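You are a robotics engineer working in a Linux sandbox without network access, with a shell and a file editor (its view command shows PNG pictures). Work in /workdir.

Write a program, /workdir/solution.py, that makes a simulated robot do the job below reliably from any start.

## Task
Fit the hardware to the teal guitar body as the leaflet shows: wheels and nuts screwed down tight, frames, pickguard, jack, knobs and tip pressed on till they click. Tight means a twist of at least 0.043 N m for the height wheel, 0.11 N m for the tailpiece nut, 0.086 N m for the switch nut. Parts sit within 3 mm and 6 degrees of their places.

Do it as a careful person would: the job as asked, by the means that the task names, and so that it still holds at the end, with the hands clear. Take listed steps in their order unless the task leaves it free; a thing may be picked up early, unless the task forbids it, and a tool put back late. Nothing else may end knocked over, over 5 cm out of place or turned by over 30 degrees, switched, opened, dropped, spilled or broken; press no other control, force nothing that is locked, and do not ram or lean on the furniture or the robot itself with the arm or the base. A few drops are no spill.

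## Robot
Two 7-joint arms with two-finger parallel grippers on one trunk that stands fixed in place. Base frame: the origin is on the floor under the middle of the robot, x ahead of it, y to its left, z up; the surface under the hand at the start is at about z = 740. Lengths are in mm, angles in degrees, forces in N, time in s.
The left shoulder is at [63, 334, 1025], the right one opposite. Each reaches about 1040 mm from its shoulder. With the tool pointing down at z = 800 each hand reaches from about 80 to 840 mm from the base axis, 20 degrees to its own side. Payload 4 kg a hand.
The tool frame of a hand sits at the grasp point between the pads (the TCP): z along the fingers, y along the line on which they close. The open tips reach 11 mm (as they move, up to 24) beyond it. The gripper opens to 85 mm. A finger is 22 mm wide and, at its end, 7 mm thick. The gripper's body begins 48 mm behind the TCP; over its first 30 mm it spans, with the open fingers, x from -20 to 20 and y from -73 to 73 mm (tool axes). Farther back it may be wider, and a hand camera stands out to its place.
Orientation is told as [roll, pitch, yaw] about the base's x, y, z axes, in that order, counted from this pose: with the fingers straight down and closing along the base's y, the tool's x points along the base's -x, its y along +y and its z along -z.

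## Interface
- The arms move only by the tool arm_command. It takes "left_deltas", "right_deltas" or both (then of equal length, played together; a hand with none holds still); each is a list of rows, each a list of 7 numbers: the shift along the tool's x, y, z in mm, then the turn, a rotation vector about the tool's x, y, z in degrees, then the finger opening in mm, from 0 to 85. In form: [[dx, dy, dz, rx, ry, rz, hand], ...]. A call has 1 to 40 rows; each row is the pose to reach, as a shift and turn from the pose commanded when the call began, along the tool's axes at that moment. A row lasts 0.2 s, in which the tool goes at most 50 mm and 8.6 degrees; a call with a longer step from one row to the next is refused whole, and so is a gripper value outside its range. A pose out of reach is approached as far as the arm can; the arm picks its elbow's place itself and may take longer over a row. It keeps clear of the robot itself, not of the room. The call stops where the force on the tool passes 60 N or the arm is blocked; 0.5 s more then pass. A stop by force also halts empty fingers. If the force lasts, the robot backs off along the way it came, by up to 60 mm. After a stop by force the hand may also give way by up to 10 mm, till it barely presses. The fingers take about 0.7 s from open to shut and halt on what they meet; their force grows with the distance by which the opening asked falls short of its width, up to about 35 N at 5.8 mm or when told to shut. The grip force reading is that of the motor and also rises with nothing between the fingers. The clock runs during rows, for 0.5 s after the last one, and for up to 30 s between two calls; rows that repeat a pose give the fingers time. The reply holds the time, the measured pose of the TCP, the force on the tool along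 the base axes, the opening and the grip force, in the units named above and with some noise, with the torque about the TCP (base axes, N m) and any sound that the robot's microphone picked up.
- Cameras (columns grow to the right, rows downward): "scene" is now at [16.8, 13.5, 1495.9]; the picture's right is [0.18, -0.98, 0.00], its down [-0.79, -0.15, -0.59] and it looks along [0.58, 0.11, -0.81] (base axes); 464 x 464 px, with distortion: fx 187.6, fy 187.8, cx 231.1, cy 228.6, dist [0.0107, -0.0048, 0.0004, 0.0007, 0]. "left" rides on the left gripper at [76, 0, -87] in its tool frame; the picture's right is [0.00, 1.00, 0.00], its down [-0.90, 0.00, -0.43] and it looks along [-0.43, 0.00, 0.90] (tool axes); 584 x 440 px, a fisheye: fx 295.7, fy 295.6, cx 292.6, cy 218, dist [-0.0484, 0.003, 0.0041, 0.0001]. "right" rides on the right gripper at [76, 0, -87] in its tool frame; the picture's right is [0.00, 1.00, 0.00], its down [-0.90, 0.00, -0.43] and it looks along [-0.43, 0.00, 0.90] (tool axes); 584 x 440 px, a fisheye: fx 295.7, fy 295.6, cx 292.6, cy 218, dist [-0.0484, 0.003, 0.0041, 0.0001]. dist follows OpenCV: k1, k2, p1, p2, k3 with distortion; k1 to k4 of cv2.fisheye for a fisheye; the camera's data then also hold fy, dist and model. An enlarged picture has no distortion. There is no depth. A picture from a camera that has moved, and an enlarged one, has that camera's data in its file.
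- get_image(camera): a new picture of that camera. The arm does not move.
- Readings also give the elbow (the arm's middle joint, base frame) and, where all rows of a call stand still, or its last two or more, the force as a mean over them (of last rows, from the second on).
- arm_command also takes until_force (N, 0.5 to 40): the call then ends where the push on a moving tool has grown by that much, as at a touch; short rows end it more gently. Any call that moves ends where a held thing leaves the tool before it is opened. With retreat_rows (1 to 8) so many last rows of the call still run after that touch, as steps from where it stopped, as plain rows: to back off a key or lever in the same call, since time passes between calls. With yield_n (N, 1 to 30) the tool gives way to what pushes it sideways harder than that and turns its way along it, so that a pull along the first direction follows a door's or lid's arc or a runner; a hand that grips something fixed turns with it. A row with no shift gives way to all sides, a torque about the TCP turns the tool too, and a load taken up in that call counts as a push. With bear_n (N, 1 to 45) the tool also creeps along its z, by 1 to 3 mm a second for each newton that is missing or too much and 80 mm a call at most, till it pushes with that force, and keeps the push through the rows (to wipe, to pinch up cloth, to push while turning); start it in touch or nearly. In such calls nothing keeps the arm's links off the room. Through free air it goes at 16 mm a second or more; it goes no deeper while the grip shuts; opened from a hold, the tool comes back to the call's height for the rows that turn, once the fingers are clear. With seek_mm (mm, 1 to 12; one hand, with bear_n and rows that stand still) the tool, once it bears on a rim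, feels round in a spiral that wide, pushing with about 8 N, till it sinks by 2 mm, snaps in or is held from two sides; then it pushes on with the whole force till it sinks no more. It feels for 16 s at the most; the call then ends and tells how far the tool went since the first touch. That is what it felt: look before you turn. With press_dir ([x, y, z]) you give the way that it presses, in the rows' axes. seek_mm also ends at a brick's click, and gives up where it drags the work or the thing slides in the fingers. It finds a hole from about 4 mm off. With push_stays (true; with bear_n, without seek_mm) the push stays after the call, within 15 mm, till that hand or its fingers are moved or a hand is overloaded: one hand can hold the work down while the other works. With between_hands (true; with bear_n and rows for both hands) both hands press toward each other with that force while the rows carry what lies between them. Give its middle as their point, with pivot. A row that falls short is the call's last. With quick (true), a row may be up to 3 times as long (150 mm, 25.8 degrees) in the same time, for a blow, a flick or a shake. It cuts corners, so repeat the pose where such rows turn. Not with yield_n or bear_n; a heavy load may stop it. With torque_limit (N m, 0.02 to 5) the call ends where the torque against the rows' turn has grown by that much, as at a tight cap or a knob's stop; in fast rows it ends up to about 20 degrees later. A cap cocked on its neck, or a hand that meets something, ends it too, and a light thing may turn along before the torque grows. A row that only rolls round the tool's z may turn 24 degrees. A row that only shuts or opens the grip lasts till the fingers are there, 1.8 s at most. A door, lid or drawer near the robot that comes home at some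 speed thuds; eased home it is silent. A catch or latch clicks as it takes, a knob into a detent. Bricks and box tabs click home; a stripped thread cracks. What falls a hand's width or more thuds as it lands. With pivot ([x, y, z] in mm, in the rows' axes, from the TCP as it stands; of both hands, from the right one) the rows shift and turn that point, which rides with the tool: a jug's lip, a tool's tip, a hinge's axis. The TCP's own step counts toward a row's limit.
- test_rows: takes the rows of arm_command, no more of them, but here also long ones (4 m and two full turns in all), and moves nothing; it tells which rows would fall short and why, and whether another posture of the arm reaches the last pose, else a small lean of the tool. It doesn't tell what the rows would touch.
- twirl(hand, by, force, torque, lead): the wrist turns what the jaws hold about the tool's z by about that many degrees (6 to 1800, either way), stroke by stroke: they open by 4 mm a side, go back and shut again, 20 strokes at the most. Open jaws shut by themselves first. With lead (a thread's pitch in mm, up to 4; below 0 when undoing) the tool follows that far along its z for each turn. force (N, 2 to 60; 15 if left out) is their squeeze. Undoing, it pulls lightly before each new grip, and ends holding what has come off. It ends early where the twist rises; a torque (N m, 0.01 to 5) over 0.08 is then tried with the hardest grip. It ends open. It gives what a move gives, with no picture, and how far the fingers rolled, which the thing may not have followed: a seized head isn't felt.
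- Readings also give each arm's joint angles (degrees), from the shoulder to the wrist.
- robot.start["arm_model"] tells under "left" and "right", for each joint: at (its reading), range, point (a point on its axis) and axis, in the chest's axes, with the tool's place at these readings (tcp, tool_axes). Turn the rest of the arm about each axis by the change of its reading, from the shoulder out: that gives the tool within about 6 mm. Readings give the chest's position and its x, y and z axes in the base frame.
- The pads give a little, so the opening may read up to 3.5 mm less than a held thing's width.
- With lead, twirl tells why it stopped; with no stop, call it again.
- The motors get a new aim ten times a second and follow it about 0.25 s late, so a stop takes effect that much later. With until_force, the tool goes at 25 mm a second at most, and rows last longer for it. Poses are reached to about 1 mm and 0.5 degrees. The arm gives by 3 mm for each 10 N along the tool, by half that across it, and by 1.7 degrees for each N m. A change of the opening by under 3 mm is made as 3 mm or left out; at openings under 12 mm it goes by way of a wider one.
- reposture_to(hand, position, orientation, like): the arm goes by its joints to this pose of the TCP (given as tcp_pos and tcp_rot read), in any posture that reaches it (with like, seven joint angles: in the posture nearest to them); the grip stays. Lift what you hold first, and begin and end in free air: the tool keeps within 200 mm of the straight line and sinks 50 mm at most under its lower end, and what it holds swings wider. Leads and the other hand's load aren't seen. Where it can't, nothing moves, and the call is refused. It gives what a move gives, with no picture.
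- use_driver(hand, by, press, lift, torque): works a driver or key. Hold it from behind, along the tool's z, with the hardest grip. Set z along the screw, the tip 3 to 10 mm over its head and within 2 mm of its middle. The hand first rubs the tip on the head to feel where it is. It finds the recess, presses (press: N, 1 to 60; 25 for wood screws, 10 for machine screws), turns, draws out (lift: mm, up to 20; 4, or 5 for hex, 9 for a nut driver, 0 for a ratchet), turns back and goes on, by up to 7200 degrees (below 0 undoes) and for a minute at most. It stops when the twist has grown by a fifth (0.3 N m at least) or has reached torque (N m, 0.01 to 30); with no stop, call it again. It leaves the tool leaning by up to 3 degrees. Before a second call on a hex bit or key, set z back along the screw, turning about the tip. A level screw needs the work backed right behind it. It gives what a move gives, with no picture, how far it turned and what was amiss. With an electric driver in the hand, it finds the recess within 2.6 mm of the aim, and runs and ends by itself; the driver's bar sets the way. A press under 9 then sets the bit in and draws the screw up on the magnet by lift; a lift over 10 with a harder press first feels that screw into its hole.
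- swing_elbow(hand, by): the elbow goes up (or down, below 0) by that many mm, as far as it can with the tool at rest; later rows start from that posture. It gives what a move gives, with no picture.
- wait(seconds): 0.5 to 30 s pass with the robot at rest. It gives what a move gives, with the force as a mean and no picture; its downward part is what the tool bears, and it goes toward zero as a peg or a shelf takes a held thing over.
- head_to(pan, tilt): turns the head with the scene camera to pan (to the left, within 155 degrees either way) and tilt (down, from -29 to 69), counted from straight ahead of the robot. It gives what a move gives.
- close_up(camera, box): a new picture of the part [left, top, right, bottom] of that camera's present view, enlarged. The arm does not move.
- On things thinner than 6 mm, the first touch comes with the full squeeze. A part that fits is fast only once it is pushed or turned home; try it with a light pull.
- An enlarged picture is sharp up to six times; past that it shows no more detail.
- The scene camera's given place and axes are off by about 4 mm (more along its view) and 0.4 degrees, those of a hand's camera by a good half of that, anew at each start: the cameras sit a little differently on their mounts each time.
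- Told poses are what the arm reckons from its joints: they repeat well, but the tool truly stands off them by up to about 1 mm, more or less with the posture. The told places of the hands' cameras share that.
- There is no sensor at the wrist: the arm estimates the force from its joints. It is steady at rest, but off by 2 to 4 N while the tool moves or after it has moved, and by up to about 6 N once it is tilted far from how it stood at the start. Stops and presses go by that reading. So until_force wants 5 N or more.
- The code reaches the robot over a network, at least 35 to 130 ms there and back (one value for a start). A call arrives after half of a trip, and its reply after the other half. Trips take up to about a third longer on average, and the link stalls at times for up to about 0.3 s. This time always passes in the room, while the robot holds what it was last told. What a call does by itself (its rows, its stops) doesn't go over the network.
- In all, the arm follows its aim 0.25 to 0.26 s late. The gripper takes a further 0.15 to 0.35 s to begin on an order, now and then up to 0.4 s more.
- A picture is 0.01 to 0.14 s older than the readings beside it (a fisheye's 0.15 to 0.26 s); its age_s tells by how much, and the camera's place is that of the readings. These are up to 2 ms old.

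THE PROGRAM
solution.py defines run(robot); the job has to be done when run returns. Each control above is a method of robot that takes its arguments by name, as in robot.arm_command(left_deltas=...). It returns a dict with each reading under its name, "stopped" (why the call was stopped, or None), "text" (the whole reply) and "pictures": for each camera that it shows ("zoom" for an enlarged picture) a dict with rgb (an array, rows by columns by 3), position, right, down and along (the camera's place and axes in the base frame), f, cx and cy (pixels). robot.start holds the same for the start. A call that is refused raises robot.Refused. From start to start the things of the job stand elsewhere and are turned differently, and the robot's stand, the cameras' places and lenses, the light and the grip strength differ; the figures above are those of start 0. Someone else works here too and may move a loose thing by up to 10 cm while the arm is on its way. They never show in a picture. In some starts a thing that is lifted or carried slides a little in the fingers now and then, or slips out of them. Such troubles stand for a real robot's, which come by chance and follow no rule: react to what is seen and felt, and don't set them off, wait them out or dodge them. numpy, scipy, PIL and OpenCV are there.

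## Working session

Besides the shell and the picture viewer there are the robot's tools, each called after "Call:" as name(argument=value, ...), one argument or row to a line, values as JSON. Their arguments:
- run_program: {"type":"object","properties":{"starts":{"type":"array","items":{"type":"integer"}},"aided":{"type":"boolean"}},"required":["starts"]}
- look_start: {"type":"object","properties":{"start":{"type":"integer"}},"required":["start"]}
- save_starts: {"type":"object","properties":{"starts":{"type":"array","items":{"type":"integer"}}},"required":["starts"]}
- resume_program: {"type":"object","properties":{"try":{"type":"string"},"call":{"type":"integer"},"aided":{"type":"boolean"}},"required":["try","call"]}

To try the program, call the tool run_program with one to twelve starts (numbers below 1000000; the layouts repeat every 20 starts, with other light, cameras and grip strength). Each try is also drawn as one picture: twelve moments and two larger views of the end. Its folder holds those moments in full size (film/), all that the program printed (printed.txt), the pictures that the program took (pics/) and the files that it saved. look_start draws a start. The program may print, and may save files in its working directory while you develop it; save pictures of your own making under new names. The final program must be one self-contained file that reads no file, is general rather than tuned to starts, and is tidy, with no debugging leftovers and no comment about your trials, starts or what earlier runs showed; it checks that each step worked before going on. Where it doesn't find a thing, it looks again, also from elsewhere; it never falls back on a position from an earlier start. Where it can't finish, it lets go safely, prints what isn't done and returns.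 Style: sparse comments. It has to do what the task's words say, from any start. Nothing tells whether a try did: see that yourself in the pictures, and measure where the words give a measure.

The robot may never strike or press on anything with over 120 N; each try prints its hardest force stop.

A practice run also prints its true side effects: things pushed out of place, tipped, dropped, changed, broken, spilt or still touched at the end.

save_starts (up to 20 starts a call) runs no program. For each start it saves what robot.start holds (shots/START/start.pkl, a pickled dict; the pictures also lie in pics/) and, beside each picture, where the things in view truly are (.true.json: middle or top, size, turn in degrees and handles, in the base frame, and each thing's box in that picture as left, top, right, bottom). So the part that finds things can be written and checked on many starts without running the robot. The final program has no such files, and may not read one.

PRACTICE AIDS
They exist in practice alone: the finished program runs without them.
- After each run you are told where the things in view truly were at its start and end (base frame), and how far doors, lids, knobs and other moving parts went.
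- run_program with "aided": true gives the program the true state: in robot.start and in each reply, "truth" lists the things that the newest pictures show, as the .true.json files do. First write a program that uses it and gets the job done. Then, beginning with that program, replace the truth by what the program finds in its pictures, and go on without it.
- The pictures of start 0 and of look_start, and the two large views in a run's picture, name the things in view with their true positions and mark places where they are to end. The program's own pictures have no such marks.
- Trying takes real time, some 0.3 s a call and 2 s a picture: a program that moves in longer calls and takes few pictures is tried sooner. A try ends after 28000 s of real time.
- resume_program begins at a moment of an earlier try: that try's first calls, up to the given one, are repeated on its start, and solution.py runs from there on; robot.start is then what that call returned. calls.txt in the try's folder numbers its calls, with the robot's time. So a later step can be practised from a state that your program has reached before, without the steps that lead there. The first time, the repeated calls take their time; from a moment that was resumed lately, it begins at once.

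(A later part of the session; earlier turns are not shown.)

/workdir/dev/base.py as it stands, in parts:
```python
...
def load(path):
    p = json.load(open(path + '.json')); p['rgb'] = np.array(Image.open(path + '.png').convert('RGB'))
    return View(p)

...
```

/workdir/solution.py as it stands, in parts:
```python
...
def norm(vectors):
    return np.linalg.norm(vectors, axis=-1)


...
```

View /workdir/pics/t.png

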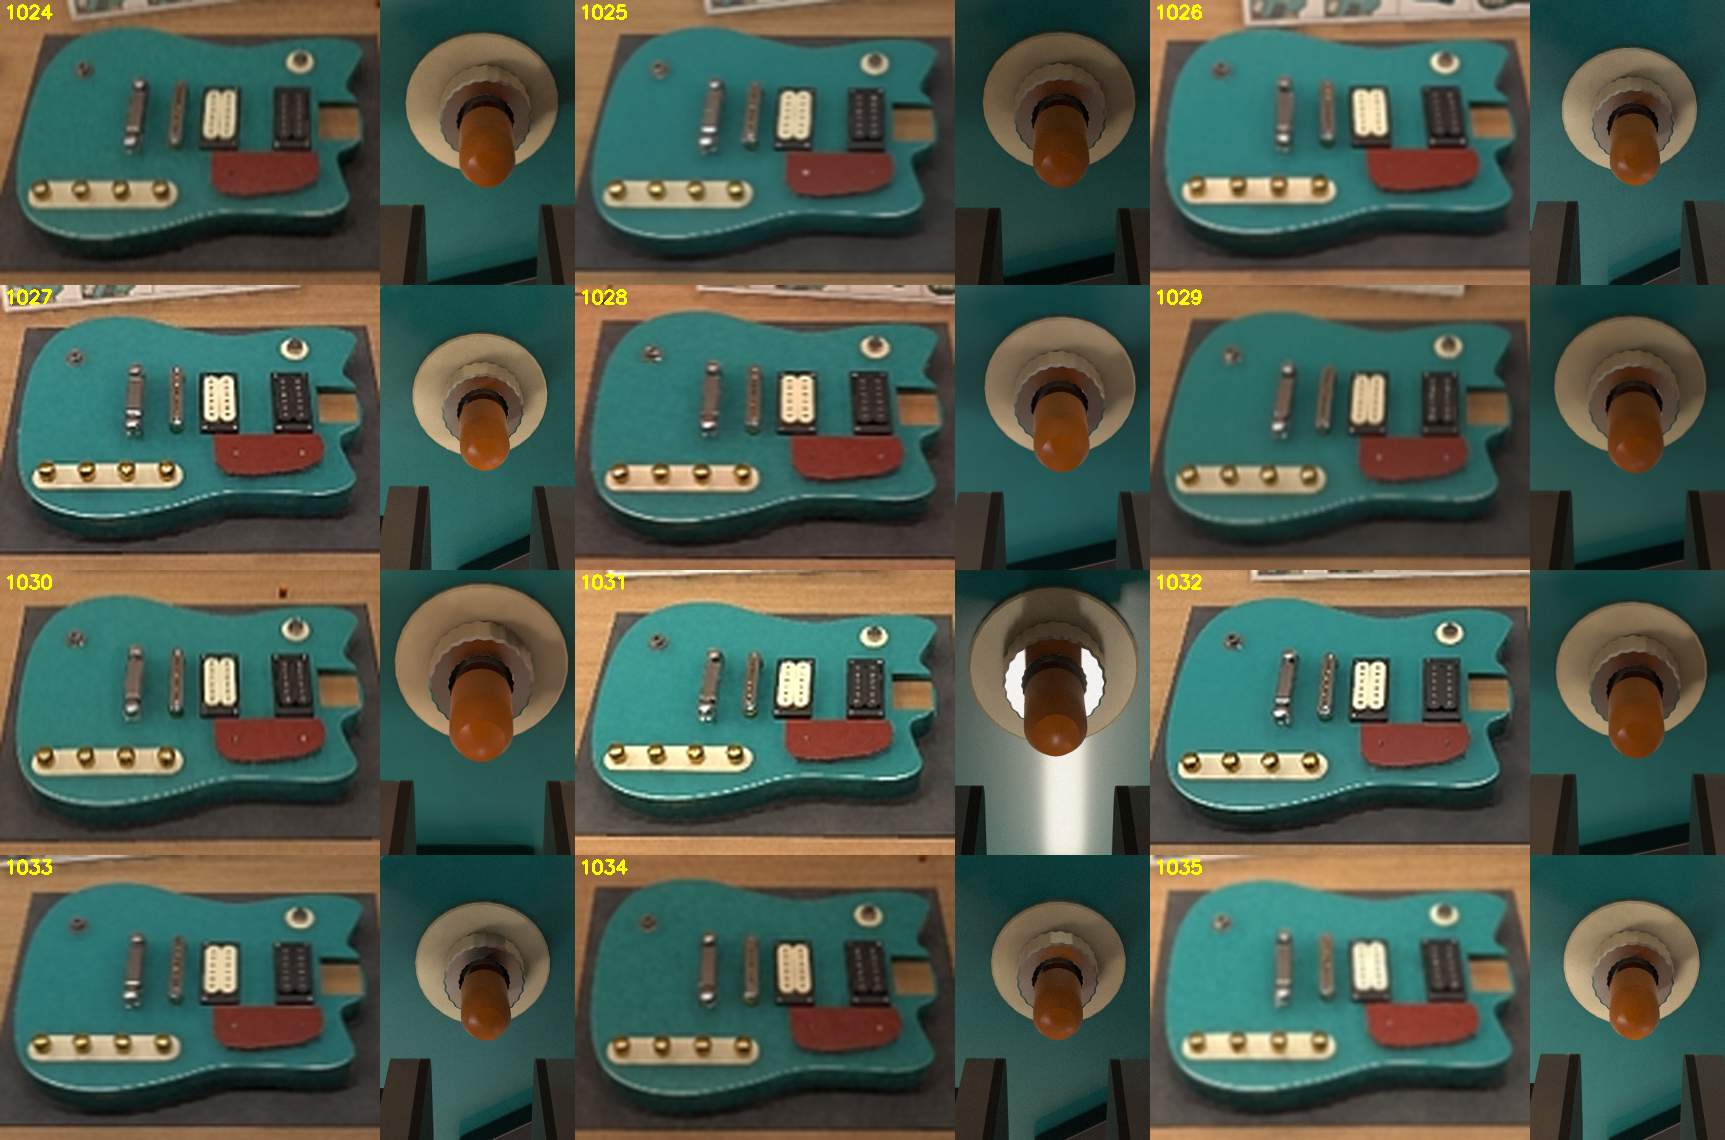

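```bash
cd /workdir && python3 - <<'E'
import cv2,numpy as np,json,glob
ims=[]
for s,nuts in (('1026',((557,32),(639,32))),('1029',((457,182),(539,182)))):
    fs=sorted(glob.glob(f'runs/052_start{s}/pics/*_zoom.json'),key=lambda f:int(f.split('/')[-1].split('_')[0]))
    for nut in nuts:
        last=None
        for f in fs:
            j=json.load(open(f)); p=np.array(j['position'])
            ray=np.array(j['along'])+np.array(j['right'])*(292-j['cx'])/j['f']+np.array(j['down'])*(292-j['cy'])/j['f']
            q=p+ray*(803-p[2])/ray[2]
            if p[2]<1400 and np.linalg.norm(q[:2]-nut)<12: last=f
        im=cv2.resize(cv2.imread(last[:-4]+'png'),(380,380)); cv2.putText(im,f'{s} {nut}',(4,18),0,.6,(0,255,255),2); ims.append(im)
cv2.imwrite('pics/nuts.png',np.hstack(ims))
E
grep -n "#" solution.py | cut -c1-170 | sed 's/^\([0-9]*\):.*#/\1 #/' 
```

```text
11 # ---------------------------------------------------------------- geometry
232 # ---------------------------------------------------------------- pictures
404 # ---------------------------------------------------------------- the kit
405 # A part's frame sits at the middle of its foot, x along its length. The body's frame sits on its
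406 # top face between the bridge posts, y toward the tail. A hand's frame has z up and the camera behind.
431 # how much wider than a part the fingers open
432 # a hand stops this far short of a part to look at it
433 # the most that a hand leans
434 # the trust in a find from which on the search for it ends
435 # the cost of having to set a part down and take it anew
586 # height of the fingertips over its foot
587 # the turn after which it looks the same, 0 if round
588 # place along it, turn of the hand, width, cost
589 # the fingertips' corners stay this far over the ground
590 # top of the stand it comes on
592 # turns about its x at which it comes to rest
593 # the opening of the fingers that press it, and what rises between them
595 # the least score of its edges in a close look
601 # large enough to show its height and slant in one picture
602 # too long to be held by its ends
724 # ---------------------------------------------------------------- the arms
751 # the held part, placed in the hand's frame, and its width
912 # ---------------------------------------------------------------- the bench
917 # measured while it stands as it came; one that was handled keeps its turn
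918 # how clearly it was seen
919 # whether it is held well enough to be put in its place
980 # where the parts lie, and where they lay at first
981 # in the body's frame; the placed part is not fastened yet
982 # finds that were not borne out, and hand frames that failed to grip
983 # the head's views at the start, before this step and after a loss
984 # how far off the head sees things
985 # kinds that may no longer lie the way they came
1024 # the body hides it from the head
1033 # fingers may miss a flat ring that is really there
1190 # ---------------------------------------------------------------- looking
1423 # ---------------------------------------------------------------- the job
1435 # the cream one comes first
1478 # the tips must bear down
1510 # the tilt of a small round part hardly shows, so it takes strong evidence
1545 # it rocks on its saddles, so a push will do
1622 # a thin part is hard to pick up again
1631 # a pressing arm gives outward as well as up
1641 # after a second failure it is taken out and fitted anew
1651 # the tailpiece's bar leaves room only for short strokes with the fingers' edges
1686 # The twist that the fingers keep up depends on how they lie on the facets.
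```

View /workdir/pics/nuts.png

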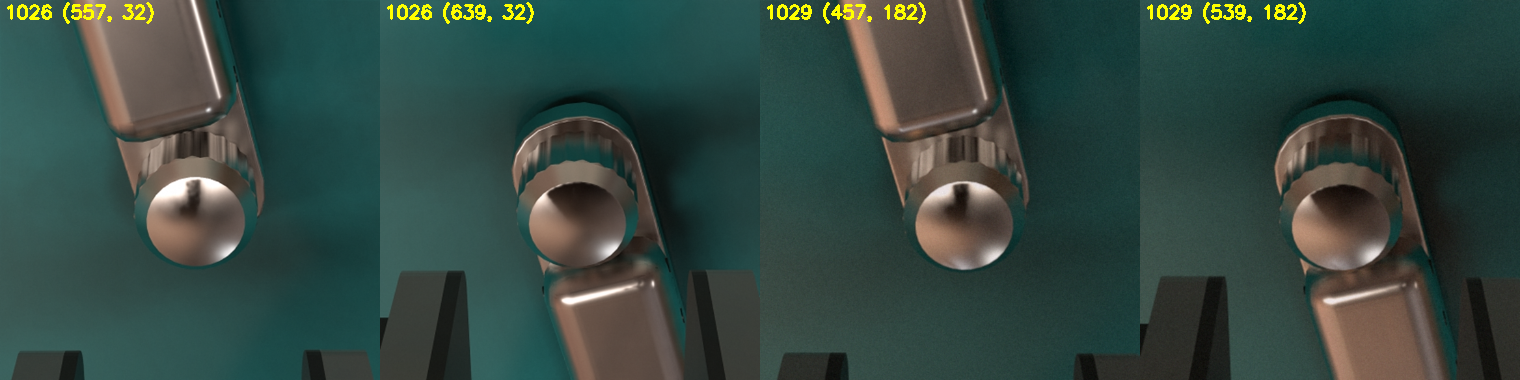

